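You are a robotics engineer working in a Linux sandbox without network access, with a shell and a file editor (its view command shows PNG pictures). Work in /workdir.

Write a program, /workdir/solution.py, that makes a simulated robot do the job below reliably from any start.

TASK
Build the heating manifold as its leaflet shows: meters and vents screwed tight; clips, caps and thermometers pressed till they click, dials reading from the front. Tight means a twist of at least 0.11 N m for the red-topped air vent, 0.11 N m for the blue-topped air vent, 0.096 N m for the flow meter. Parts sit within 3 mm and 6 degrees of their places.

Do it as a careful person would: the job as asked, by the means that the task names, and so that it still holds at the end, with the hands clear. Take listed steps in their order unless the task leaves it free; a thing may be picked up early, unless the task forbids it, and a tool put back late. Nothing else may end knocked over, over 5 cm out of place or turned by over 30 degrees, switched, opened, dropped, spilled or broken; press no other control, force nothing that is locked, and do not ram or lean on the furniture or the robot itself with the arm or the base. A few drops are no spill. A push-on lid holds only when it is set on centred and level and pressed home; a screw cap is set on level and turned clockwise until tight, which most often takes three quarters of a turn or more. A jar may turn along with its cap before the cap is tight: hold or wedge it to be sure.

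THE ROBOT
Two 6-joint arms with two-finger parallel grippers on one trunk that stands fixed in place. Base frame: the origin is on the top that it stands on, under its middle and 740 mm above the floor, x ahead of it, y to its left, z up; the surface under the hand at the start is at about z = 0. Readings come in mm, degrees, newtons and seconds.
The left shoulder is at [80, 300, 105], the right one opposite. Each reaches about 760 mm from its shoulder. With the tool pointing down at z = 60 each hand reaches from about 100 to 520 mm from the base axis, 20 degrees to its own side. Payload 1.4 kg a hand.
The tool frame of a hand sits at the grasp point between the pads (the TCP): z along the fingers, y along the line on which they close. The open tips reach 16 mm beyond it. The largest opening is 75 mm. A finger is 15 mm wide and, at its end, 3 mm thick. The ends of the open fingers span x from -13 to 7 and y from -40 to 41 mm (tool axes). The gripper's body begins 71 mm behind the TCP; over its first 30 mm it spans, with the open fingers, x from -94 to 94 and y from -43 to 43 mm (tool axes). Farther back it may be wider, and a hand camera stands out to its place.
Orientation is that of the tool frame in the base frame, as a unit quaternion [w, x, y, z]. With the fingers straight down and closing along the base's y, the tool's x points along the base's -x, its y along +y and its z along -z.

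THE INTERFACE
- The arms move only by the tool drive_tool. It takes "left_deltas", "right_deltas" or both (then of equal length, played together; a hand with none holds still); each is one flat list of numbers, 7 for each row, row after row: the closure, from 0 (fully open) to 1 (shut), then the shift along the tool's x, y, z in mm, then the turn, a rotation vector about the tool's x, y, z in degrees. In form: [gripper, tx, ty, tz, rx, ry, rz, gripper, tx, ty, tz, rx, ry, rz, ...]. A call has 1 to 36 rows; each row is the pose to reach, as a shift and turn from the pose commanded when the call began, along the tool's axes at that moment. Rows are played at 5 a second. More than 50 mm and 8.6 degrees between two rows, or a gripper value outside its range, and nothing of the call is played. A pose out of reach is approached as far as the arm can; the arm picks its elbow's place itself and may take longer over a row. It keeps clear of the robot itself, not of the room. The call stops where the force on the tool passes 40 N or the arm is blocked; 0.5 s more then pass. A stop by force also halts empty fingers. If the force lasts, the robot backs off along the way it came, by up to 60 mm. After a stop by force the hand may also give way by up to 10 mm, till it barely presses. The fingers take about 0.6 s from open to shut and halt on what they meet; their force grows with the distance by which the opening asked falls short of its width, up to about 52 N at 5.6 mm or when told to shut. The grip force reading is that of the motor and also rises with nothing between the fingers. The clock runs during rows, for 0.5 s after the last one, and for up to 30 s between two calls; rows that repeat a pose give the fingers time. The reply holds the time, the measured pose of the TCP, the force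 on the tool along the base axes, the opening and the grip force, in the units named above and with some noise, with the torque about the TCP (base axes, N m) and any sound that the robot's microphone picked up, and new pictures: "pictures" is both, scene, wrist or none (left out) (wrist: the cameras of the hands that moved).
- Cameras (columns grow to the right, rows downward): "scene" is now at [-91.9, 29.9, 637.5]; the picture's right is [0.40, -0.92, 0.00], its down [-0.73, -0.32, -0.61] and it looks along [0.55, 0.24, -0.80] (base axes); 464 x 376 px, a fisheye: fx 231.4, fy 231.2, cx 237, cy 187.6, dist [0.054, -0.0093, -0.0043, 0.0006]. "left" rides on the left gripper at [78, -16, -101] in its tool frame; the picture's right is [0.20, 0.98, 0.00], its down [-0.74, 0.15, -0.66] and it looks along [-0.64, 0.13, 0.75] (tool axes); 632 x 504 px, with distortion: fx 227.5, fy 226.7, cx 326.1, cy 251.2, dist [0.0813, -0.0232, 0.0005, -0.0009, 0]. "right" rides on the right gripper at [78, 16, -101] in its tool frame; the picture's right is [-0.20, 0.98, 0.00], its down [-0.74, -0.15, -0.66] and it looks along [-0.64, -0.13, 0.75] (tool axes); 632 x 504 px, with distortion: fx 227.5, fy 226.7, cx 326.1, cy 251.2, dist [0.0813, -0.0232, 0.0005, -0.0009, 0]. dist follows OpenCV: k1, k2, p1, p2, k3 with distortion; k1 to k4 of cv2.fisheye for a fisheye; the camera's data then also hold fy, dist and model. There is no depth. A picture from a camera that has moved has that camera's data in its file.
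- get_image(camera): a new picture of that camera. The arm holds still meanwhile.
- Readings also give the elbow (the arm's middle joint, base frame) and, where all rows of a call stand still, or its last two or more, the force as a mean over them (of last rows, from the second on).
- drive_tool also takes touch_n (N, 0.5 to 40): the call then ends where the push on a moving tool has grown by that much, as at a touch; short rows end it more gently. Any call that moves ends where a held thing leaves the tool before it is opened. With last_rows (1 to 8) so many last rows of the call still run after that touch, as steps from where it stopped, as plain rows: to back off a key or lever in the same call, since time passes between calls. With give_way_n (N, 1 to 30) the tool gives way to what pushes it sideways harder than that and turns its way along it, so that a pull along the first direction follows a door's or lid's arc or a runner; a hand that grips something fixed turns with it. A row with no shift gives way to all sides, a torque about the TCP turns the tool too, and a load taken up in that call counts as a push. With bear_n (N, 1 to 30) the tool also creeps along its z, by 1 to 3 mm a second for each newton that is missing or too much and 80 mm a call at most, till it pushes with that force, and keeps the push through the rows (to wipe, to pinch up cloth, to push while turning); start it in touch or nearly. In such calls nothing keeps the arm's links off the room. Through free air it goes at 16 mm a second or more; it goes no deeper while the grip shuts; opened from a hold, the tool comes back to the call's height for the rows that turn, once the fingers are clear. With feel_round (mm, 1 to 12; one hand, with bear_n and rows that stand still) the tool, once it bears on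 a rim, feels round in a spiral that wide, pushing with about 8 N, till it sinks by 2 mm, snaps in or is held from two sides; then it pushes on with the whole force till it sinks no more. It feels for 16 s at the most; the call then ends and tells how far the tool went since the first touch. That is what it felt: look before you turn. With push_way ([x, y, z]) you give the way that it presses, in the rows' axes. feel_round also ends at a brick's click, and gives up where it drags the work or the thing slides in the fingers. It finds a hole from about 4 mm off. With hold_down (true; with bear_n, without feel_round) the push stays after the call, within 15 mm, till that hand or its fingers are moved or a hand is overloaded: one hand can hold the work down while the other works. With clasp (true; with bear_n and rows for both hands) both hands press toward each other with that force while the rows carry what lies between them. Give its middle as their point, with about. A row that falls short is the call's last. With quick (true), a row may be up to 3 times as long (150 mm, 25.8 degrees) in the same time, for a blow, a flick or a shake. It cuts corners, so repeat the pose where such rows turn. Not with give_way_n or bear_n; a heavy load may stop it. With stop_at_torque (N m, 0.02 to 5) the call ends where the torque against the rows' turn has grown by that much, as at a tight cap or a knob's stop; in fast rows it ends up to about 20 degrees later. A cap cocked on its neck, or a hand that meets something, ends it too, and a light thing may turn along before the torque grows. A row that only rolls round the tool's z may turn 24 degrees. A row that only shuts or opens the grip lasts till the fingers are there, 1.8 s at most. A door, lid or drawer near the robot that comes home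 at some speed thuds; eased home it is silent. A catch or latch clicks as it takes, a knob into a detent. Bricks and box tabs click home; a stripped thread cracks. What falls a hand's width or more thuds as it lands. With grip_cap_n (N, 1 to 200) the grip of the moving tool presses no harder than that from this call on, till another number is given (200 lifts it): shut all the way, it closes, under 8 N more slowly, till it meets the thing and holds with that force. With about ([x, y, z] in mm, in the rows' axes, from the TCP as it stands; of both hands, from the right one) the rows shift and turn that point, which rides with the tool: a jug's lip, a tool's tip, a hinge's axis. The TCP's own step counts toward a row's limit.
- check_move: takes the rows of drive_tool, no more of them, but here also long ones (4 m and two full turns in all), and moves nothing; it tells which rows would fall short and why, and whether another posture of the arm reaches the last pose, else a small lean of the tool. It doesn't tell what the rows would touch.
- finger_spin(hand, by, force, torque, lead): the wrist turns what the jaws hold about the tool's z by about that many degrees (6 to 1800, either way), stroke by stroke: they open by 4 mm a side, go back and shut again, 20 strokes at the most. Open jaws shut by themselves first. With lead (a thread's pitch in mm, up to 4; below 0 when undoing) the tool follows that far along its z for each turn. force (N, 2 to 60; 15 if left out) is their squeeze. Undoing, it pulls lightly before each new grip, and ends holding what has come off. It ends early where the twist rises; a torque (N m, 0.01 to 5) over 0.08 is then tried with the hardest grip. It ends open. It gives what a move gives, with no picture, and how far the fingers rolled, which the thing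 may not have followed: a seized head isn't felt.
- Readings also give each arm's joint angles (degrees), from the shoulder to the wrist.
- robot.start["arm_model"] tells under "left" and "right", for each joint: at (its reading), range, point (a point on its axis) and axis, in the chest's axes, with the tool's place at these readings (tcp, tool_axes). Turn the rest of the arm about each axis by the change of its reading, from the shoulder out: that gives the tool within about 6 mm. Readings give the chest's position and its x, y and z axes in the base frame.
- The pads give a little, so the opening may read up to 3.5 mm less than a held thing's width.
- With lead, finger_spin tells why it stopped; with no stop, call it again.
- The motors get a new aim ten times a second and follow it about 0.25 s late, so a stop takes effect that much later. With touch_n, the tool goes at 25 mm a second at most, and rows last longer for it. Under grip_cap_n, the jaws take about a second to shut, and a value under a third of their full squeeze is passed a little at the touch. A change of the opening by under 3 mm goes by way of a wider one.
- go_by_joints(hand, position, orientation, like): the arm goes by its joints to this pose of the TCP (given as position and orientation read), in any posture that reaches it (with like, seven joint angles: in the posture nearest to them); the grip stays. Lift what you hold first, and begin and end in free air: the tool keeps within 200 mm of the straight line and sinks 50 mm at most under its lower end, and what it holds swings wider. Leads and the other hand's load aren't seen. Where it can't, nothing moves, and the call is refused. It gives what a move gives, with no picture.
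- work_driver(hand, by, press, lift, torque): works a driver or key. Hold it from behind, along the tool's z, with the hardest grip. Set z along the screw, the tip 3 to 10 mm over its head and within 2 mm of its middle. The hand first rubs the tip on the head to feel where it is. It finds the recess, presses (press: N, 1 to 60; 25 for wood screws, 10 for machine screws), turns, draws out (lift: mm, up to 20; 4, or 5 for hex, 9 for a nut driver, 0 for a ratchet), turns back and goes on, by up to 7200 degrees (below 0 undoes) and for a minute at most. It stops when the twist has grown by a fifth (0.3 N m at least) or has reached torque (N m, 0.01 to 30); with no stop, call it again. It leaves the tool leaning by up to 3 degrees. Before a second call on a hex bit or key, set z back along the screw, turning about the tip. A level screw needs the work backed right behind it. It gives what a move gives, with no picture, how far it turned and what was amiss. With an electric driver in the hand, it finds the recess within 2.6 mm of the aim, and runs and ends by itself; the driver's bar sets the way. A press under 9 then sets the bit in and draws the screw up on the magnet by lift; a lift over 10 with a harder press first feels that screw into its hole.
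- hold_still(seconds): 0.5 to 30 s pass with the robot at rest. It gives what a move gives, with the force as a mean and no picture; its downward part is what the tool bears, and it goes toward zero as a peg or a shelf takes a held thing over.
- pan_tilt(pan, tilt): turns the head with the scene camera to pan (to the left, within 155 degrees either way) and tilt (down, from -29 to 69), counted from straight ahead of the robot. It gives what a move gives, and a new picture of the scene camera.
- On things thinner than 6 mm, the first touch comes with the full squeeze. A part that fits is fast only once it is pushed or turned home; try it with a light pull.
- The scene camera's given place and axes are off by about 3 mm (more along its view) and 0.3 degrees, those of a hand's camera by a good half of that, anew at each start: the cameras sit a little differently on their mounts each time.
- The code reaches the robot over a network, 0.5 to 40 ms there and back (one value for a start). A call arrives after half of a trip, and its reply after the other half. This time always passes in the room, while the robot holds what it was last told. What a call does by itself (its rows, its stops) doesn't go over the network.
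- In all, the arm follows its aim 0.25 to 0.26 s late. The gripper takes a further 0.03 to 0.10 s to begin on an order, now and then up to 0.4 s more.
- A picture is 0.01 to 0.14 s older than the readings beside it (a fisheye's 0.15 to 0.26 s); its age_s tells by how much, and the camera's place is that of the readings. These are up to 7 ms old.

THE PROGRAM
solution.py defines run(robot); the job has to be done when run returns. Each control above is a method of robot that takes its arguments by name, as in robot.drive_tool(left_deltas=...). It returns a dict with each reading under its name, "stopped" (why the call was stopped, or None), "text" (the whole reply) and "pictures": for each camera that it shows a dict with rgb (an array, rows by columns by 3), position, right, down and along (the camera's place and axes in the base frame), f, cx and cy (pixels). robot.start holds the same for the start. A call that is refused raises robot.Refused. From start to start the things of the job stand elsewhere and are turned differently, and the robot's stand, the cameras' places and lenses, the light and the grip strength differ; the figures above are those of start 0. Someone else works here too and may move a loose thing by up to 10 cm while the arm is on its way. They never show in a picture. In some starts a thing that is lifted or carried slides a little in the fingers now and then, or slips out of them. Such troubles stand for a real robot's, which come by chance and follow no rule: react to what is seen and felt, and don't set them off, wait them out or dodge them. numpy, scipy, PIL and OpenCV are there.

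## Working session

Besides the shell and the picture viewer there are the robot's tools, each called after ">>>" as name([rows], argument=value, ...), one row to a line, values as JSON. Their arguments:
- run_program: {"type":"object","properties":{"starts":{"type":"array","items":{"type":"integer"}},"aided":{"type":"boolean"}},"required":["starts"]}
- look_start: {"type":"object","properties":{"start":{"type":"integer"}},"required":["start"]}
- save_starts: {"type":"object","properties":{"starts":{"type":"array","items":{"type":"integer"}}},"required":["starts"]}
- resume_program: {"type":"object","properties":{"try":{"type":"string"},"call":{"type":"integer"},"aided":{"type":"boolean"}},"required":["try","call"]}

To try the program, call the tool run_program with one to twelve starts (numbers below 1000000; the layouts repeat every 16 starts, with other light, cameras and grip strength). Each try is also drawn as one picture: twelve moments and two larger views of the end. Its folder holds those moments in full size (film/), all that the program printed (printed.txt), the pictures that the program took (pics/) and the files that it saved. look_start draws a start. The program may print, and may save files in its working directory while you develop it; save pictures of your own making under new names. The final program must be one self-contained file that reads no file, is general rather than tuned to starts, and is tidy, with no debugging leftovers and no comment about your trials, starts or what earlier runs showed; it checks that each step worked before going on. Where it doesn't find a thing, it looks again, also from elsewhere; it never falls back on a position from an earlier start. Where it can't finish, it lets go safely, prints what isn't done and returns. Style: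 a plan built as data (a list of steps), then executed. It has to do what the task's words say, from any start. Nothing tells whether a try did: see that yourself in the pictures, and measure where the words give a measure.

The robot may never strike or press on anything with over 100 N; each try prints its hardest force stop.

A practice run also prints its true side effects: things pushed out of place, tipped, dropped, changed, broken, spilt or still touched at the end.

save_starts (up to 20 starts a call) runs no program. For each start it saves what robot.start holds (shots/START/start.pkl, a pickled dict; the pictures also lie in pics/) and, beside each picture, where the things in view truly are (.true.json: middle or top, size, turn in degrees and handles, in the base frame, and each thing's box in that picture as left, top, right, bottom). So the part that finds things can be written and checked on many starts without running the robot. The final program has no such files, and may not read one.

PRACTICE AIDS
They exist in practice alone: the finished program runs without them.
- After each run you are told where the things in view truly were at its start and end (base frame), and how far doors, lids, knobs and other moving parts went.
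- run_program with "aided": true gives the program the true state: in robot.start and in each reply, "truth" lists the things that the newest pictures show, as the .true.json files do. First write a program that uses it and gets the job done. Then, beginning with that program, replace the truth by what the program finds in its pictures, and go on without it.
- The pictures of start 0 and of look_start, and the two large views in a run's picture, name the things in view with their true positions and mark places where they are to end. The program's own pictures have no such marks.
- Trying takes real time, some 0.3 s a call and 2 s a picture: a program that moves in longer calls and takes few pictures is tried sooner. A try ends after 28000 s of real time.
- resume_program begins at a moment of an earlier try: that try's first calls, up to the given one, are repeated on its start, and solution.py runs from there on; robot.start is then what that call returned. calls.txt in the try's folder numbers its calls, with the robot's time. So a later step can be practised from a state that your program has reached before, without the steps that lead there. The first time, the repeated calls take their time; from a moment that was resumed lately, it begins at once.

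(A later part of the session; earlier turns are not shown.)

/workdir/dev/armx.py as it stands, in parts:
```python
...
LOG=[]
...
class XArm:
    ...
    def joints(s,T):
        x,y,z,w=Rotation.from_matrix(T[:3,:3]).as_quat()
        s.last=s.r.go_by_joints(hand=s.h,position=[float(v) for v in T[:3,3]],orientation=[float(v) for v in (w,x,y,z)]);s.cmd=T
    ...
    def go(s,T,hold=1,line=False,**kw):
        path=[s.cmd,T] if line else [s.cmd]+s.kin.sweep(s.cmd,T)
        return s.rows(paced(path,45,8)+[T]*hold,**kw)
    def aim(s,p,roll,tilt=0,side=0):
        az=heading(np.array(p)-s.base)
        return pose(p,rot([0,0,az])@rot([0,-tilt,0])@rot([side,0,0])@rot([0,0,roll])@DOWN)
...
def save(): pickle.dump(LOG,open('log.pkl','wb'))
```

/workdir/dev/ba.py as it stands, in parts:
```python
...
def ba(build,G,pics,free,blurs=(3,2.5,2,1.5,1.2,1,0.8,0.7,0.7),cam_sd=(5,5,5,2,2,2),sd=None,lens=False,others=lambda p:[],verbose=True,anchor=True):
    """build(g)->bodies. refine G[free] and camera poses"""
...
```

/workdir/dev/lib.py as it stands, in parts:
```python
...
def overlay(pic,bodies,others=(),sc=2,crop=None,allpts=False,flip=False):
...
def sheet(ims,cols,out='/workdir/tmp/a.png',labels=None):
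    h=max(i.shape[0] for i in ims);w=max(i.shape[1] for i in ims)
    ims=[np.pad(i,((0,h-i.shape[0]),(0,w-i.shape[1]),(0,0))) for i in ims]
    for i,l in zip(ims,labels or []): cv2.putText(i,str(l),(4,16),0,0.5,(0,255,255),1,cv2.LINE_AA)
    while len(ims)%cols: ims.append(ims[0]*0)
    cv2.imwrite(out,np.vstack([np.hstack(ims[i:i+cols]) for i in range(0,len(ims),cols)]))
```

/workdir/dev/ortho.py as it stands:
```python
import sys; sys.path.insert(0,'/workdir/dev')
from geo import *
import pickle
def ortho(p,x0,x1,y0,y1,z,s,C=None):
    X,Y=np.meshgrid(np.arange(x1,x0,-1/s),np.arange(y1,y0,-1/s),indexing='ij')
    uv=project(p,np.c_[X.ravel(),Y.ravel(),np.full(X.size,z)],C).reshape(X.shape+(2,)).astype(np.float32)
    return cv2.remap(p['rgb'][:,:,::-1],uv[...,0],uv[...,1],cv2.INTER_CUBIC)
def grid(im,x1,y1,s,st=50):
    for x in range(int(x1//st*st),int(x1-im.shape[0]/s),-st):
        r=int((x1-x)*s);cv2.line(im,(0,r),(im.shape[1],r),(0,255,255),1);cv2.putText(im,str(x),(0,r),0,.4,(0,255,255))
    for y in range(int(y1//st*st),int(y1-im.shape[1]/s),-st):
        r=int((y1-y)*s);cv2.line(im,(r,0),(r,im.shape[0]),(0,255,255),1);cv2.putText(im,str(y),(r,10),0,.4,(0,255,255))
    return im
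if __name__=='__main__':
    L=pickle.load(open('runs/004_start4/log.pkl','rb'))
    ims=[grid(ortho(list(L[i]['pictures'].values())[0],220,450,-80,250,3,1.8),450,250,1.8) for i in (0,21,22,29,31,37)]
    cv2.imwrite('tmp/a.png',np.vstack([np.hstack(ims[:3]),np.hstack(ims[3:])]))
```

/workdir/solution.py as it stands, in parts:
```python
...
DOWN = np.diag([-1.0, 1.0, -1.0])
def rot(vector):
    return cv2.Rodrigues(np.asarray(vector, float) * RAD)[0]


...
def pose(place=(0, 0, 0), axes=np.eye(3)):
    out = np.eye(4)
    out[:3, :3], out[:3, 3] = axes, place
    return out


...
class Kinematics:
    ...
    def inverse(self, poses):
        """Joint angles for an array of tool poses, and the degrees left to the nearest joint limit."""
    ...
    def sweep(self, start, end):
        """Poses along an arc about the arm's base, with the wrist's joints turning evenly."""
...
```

View /workdir/tmp/a.png

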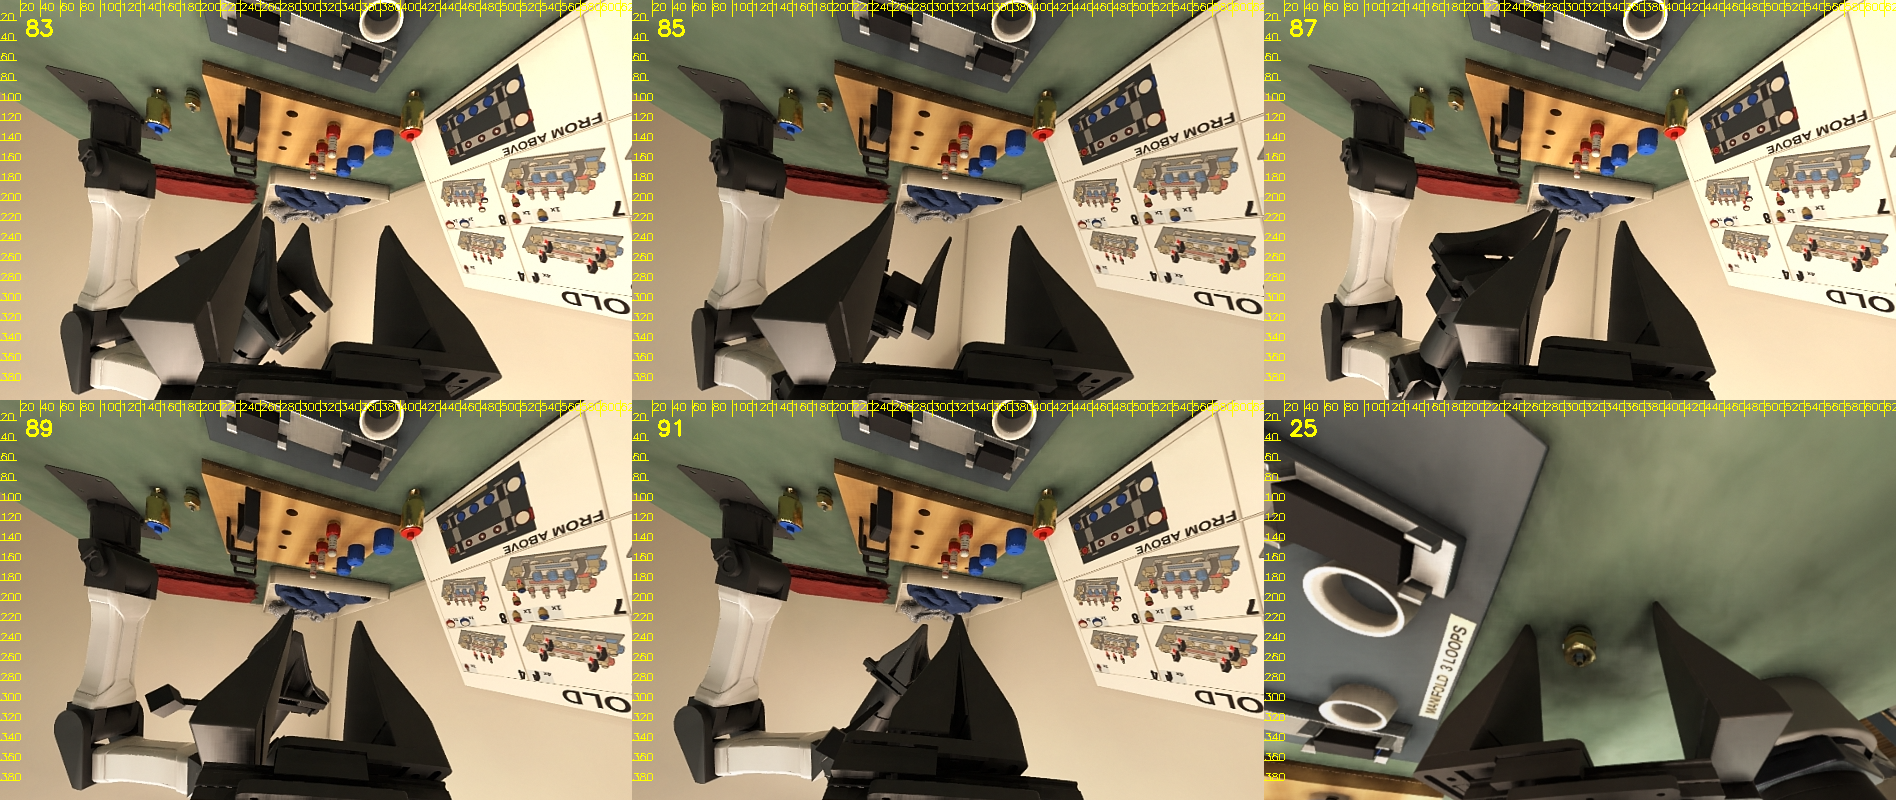

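View /workdir/tmp/b.png

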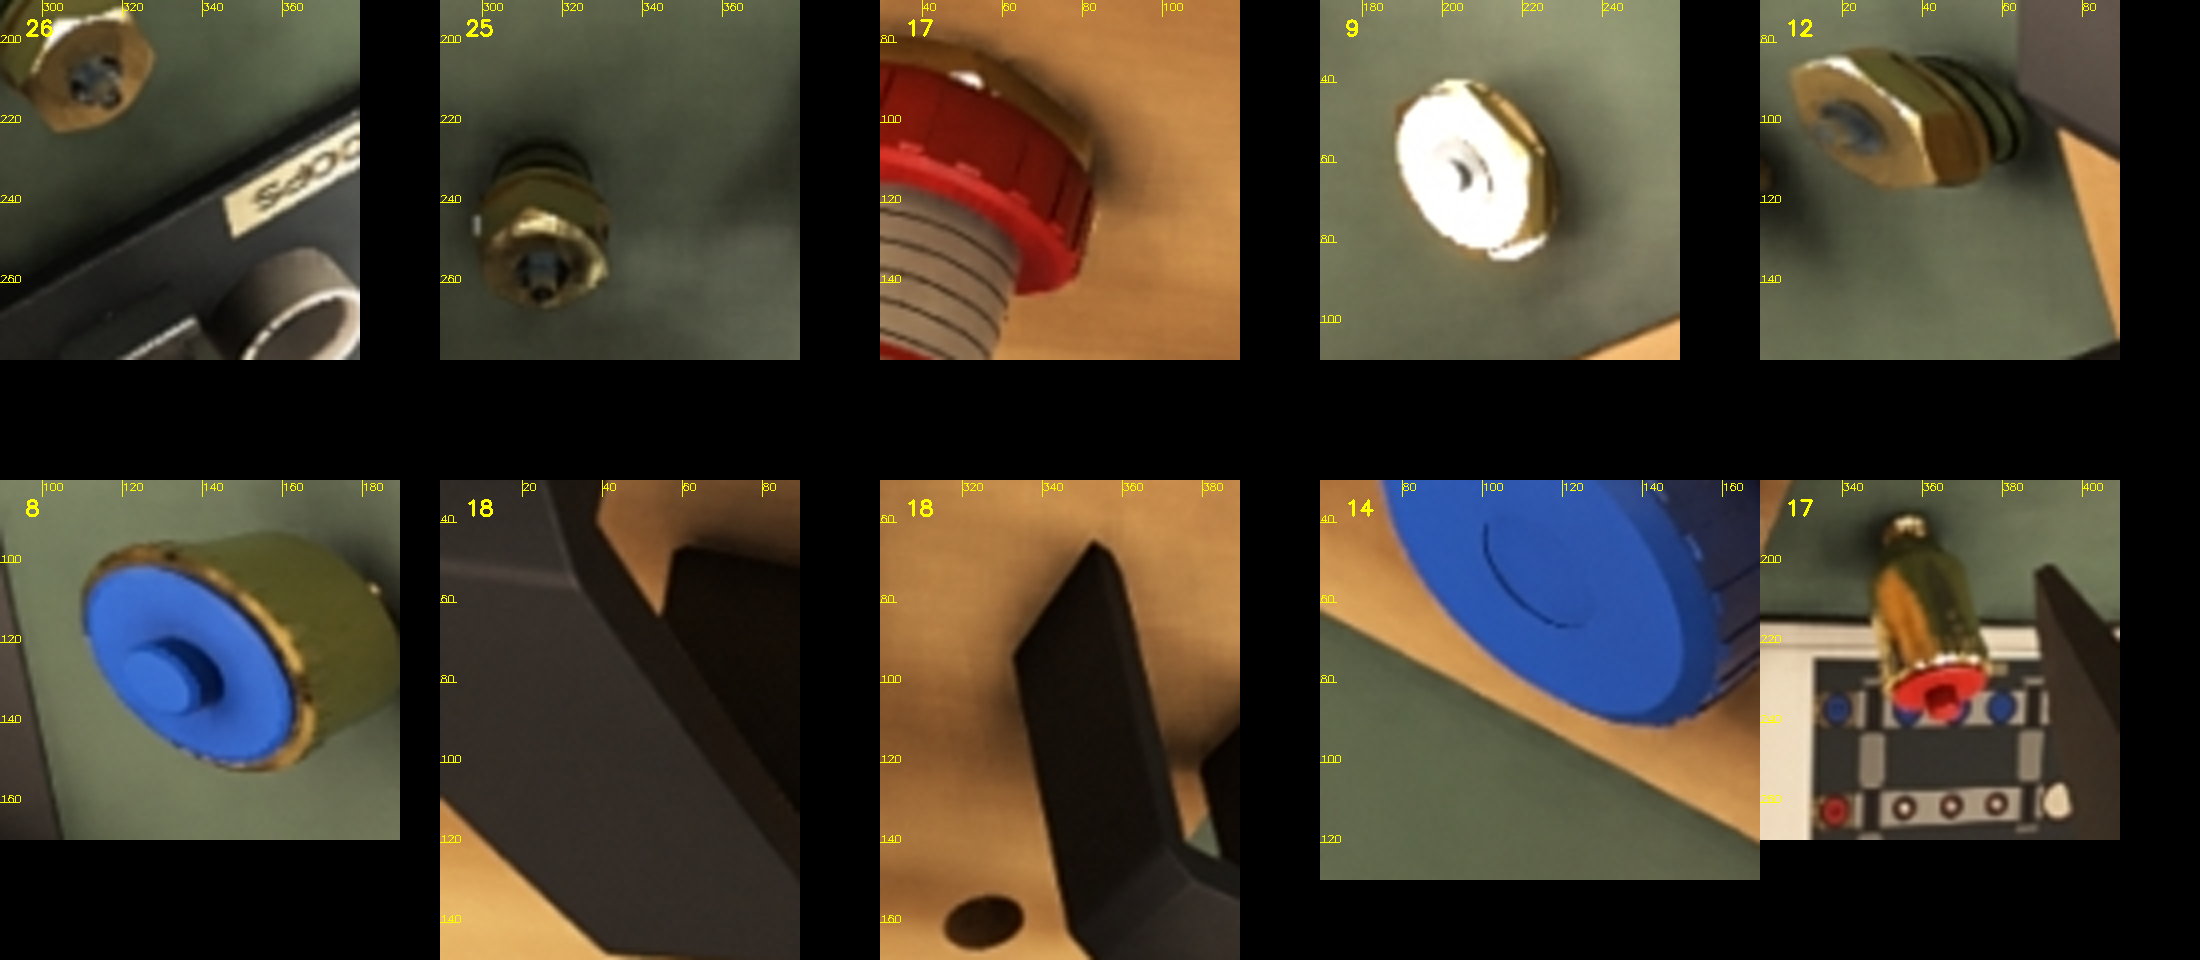

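```bash
cd /workdir
grep -o '"name": "dial[^}]*}' shots/9/pics/*.true.json | head -2
cat > dev/ex4.py <<'E'
def run(robot):
    L=XArm(robot,'left');R=XArm(robot,'right')
    L.joints(L.aim([250,450,190],0,12));R.joints(R.aim([250,-400,170],0,12))
    def show(T,A,**kw):
        if min(A.kin.inverse(np.array(A.kin.sweep(A.cmd,T)))[1])<0: print('no way',A.h,T[:3,3]);return
        A.go(T,**kw)
    V=pose([290,50,235],rot([0,0,-75])@rot([0,-85,0])@DOWN)
    show(V,L)
    for roll,g in ((0,0),(45,0),(90,0),(135,0),(135,1),(90,1),(0,1),(-45,0)):
        R.grip=g;show(pose([330,-95,105],rot([0,0,roll])@DOWN),R,hold=4)
        r=robot.get_image(camera='left');r['hand']='left';r['other']=R.last;LOG.append(r)
    R.grip=0
    show(L.aim([300,250,200],0,30),L)
    # side views
    for p,yaw,t in [([470,-200,135],10,55),([400,-130,150],30,60),([480,-60,130],35,55),([300,-60,140],45,60),([250,10,120],60,50),([230,-130,140],55,60)]:
        show(pose(p,rot([0,0,yaw])@rot([0,-t,0])@DOWN),R,pictures='wrist')
    show(R.aim([250,-450,170],0,12),R)
    for p,yaw,t in [([370,380,160],60,55),([420,400,150],30,50),([300,380,160],80,55),([330,440,170],15,60),([360,150,130],-40,55),([330,40,130],-60,55),([380,170,120],-10,55),([230,20,120],-65,50),([470,0,150],-35,60)]:
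        show(pose(p,rot([0,0,yaw])@rot([0,-t,0])@DOWN),L,pictures='wrist')
    show(L.aim([250,450,190],0,12),L)
    for g in (0.2,0.4,0.6,0.8,1):
        L.grip=R.grip=g;L.go(L.cmd,hold=4,pictures='wrist');R.go(R.cmd,hold=4,pictures='wrist')
    save();print('end')
E
cat src/*.py dev/armx.py dev/ex4.py > solution.py
```

```text
shots/9/pics/000_left.true.json:"name": "dial thermometer", "centre": [390.0, 370.0, 22.0], "size": [40.0, 40.0, 33.0], "yaw": -90.0, "tilt": 0, "foot_top_z": [5.0, 38.0], "box": [392, 166, 446, 217]}
shots/9/pics/000_right.true.json:"name": "dial thermometer", "centre": [390.0, 370.0, 22.0], "size": [40.0, 40.0, 33.0], "yaw": -90.0, "tilt": 0, "foot_top_z": [5.0, 38.0]}
```

>>> run_program(starts=[4])

```text
start 4: the program ran to its end; ended at 89 s after 47 calls; force stops 0; side effects: none; picture: runs/006_start4/film.png
truly, at the start (base frame, mm): red-ended manifold bar middle [356.0, 479.0, 42.0], turned -1.0 degrees; blue-ended manifold bar middle [355.0, 399.0, 42.0], turned -1.0 degrees; valve insert middle [200.0, -175.0, 15.0], turned 146.0 degrees; valve insert middle [279.0, -414.0, 15.0], turned 89.0 degrees; bar clip middle [276.0, -129.0, 42.0], turned 164.0 degrees; bar clip middle [265.0, -199.0, 42.0], turned -90.0 degrees; bar clip middle [265.0, -261.0, 42.0], turned -90.0 degrees; bar clip middle [265.0, -323.0, 42.0], turned -90.0 degrees; flow meter middle [400.0, -137.0, 38.0], turned -90.0 degrees; flow meter middle [400.0, -199.0, 38.0], turned -90.0 degrees; flow meter middle [400.0, -261.0, 38.0], turned -90.0 degrees; valve cap middle [485.0, -131.0, 32.0], turned -94.0 degrees; valve cap middle [467.0, -199.0, 32.0], turned -90.0 degrees; valve cap middle [467.0, -261.0, 32.0], turned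 -90.0 degrees; red-topped air vent middle [483.0, -58.0, 30.0], turned 158.0 degrees; blue-topped air vent middle [153.0, -199.0, 30.0], turned 68.0 degrees
truly, at the end (base frame, mm): red-ended manifold bar middle [356.0, 479.0, 42.0], turned -1.0 degrees; blue-ended manifold bar middle [355.0, 399.0, 42.0], turned -1.0 degrees; valve insert middle [200.0, -175.0, 15.0], turned 146.0 degrees; valve insert middle [279.0, -414.0, 15.0], turned 89.0 degrees; bar clip middle [276.0, -129.0, 42.0], turned 164.0 degrees; bar clip middle [265.0, -199.0, 42.0], turned -90.0 degrees; bar clip middle [265.0, -261.0, 42.0], turned -90.0 degrees; bar clip middle [265.0, -323.0, 42.0], turned -90.0 degrees; flow meter middle [400.0, -137.0, 38.0], turned -90.0 degrees; flow meter middle [400.0, -199.0, 38.0], turned -90.0 degrees; flow meter middle [400.0, -261.0, 38.0], turned -90.0 degrees; valve cap middle [485.0, -131.0, 32.0], turned -94.0 degrees; valve cap middle [467.0, -199.0, 32.0], turned -90.0 degrees; valve cap middle [467.0, -261.0, 32.0], turned -90.0 degrees; red-topped air vent middle [483.0, -58.0, 30.0], turned 158.0 degrees; blue-topped air vent middle [153.0, -199.0, 30.0], turned 68.0 degrees
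end
```

```bash
cd /workdir && python3 - <<'E'
import pickle
L=pickle.load(open('runs/006_start4/log.pkl','rb'))
print(len(L),[(i,r['hand'][0]) for i,r in enumerate(L) if r['pictures']])
E
python3 dev/sh.py runs/006_start4/log.pkl tmp/a.png 4 1.2 $(for i in 2 4 6 8 10 12 14 16; do echo $i:130,0,520,300; done)
```

```text
45 [(2, 'l'), (4, 'l'), (6, 'l'), (8, 'l'), (10, 'l'), (12, 'l'), (14, 'l'), (16, 'l'), (18, 'r'), (19, 'r'), (20, 'r'), (21, 'r'), (22, 'r'), (23, 'r'), (25, 'l'), (26, 'l'), (27, 'l'), (28, 'l'), (29, 'l'), (30, 'l'), (31, 'l'), (32, 'l'), (33, 'l'), (35, 'l'), (36, 'r'), (37, 'l'), (38, 'r'), (39, 'l'), (40, 'r'), (41, 'l'), (42, 'r'), (43, 'l'), (44, 'r')]
```

View /workdir/tmp/a.png

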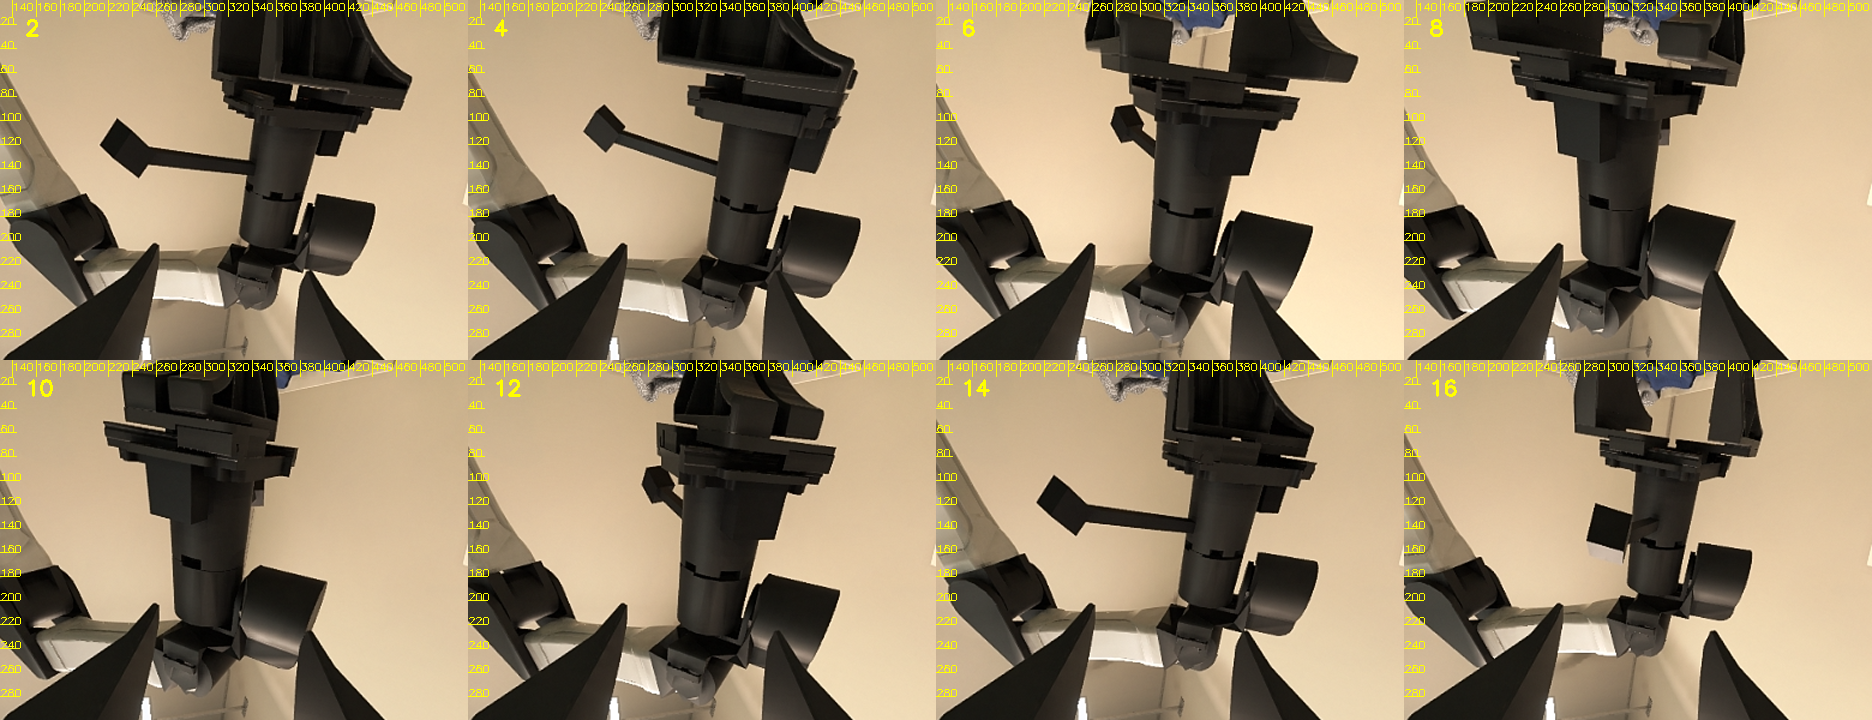

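```bash
cd /workdir && for r in 003 004 005 006; do stat -c '%y %n' runs/${r}_*/solution.py runs/${r}_*/log.pkl runs/${r}_*/film.png | cut -c12-19,36-; done; python3 dev/sh.py runs/006_start4/log.pkl tmp/a.png 3 1 18 19 20 21 22 23 25 26 27 28 29 30 31 32 33
```

```text
14:16:37 runs/003_start4/solution.py
14:16:59 runs/003_start4/log.pkl
00:00:00 runs/003_start4/film.png
14:18:45 runs/004_start4/solution.py
14:21:45 runs/004_start4/log.pkl
00:00:00 runs/004_start4/film.png
14:34:21 runs/005_start4/solution.py
14:39:54 runs/005_start4/log.pkl
00:00:00 runs/005_start4/film.png
14:53:41 runs/006_start4/solution.py
14:55:26 runs/006_start4/log.pkl
00:00:00 runs/006_start4/film.png
```

View /workdir/tmp/a.png

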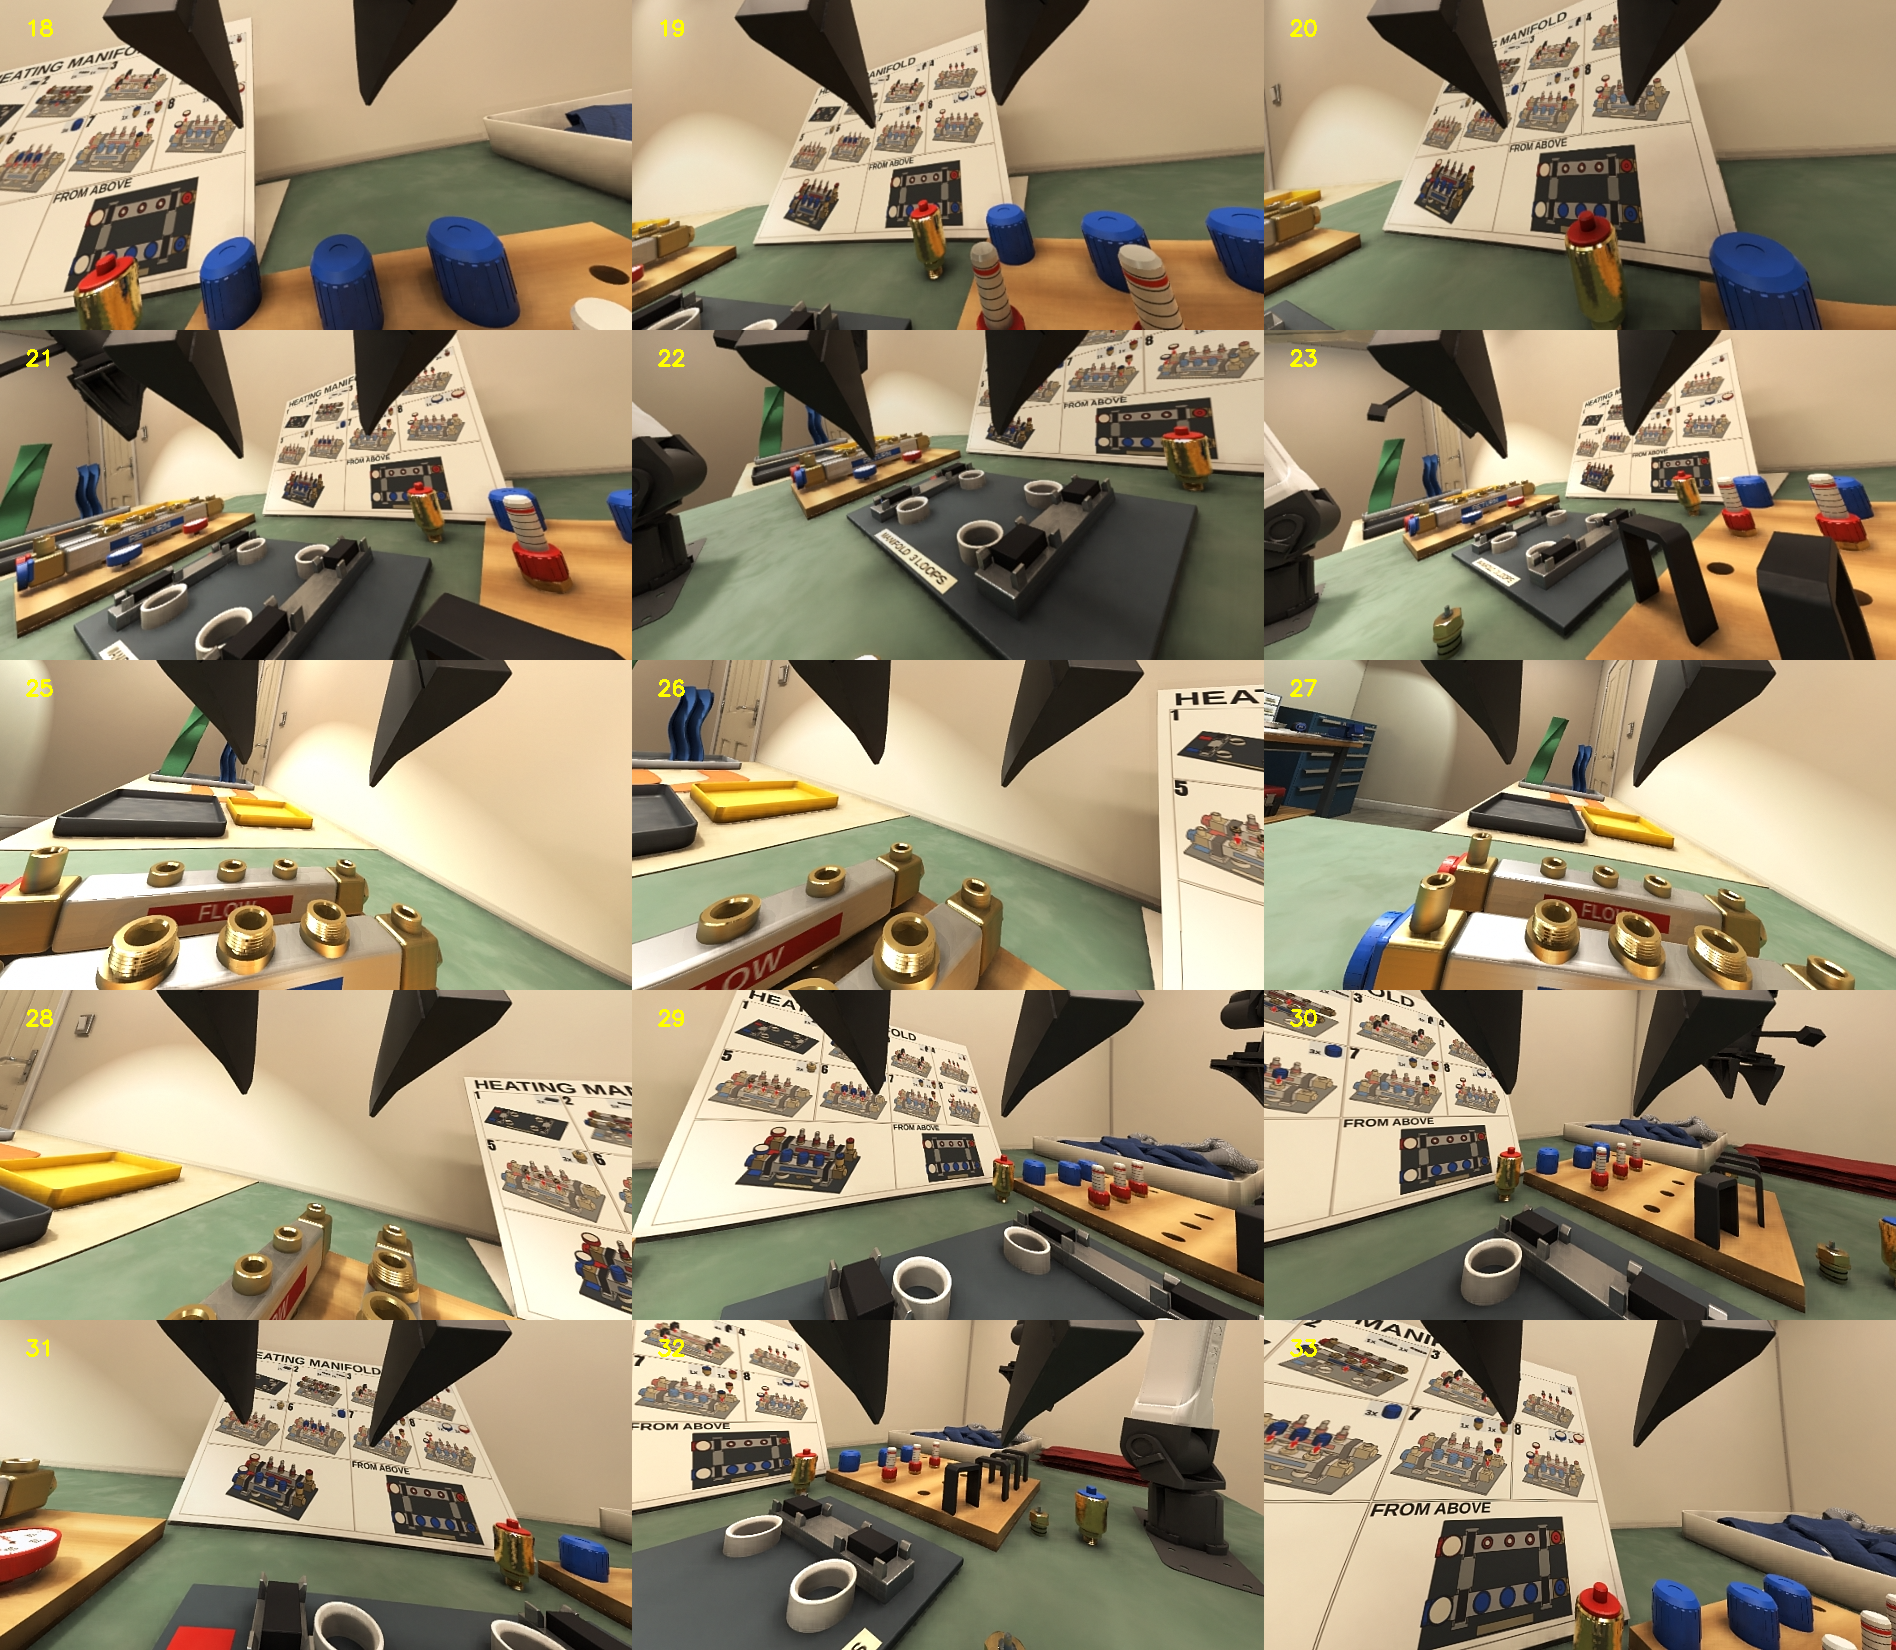

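```bash
cd /workdir && cat > dev/t3.py <<'E'
from ortho import *
L=pickle.load(open('runs/005_start4/log.pkl','rb'))
d=pickle.load(open('shots/1/start.pkl','rb'))
a=grid(ortho(L[0]['pictures']['scene'],-50,760,-720,820,17,0.9),760,820,0.9,100)
b=grid(ortho(d['pictures']['scene'],170,550,170,560,17,1.3),550,560,1.3,50)
b=np.pad(b,((0,a.shape[0]-b.shape[0]),(0,0),(0,0)))
cv2.imwrite('tmp/a.png',np.hstack([a,b]))
E
python3 dev/t3.py
```

```text
(no output)
```

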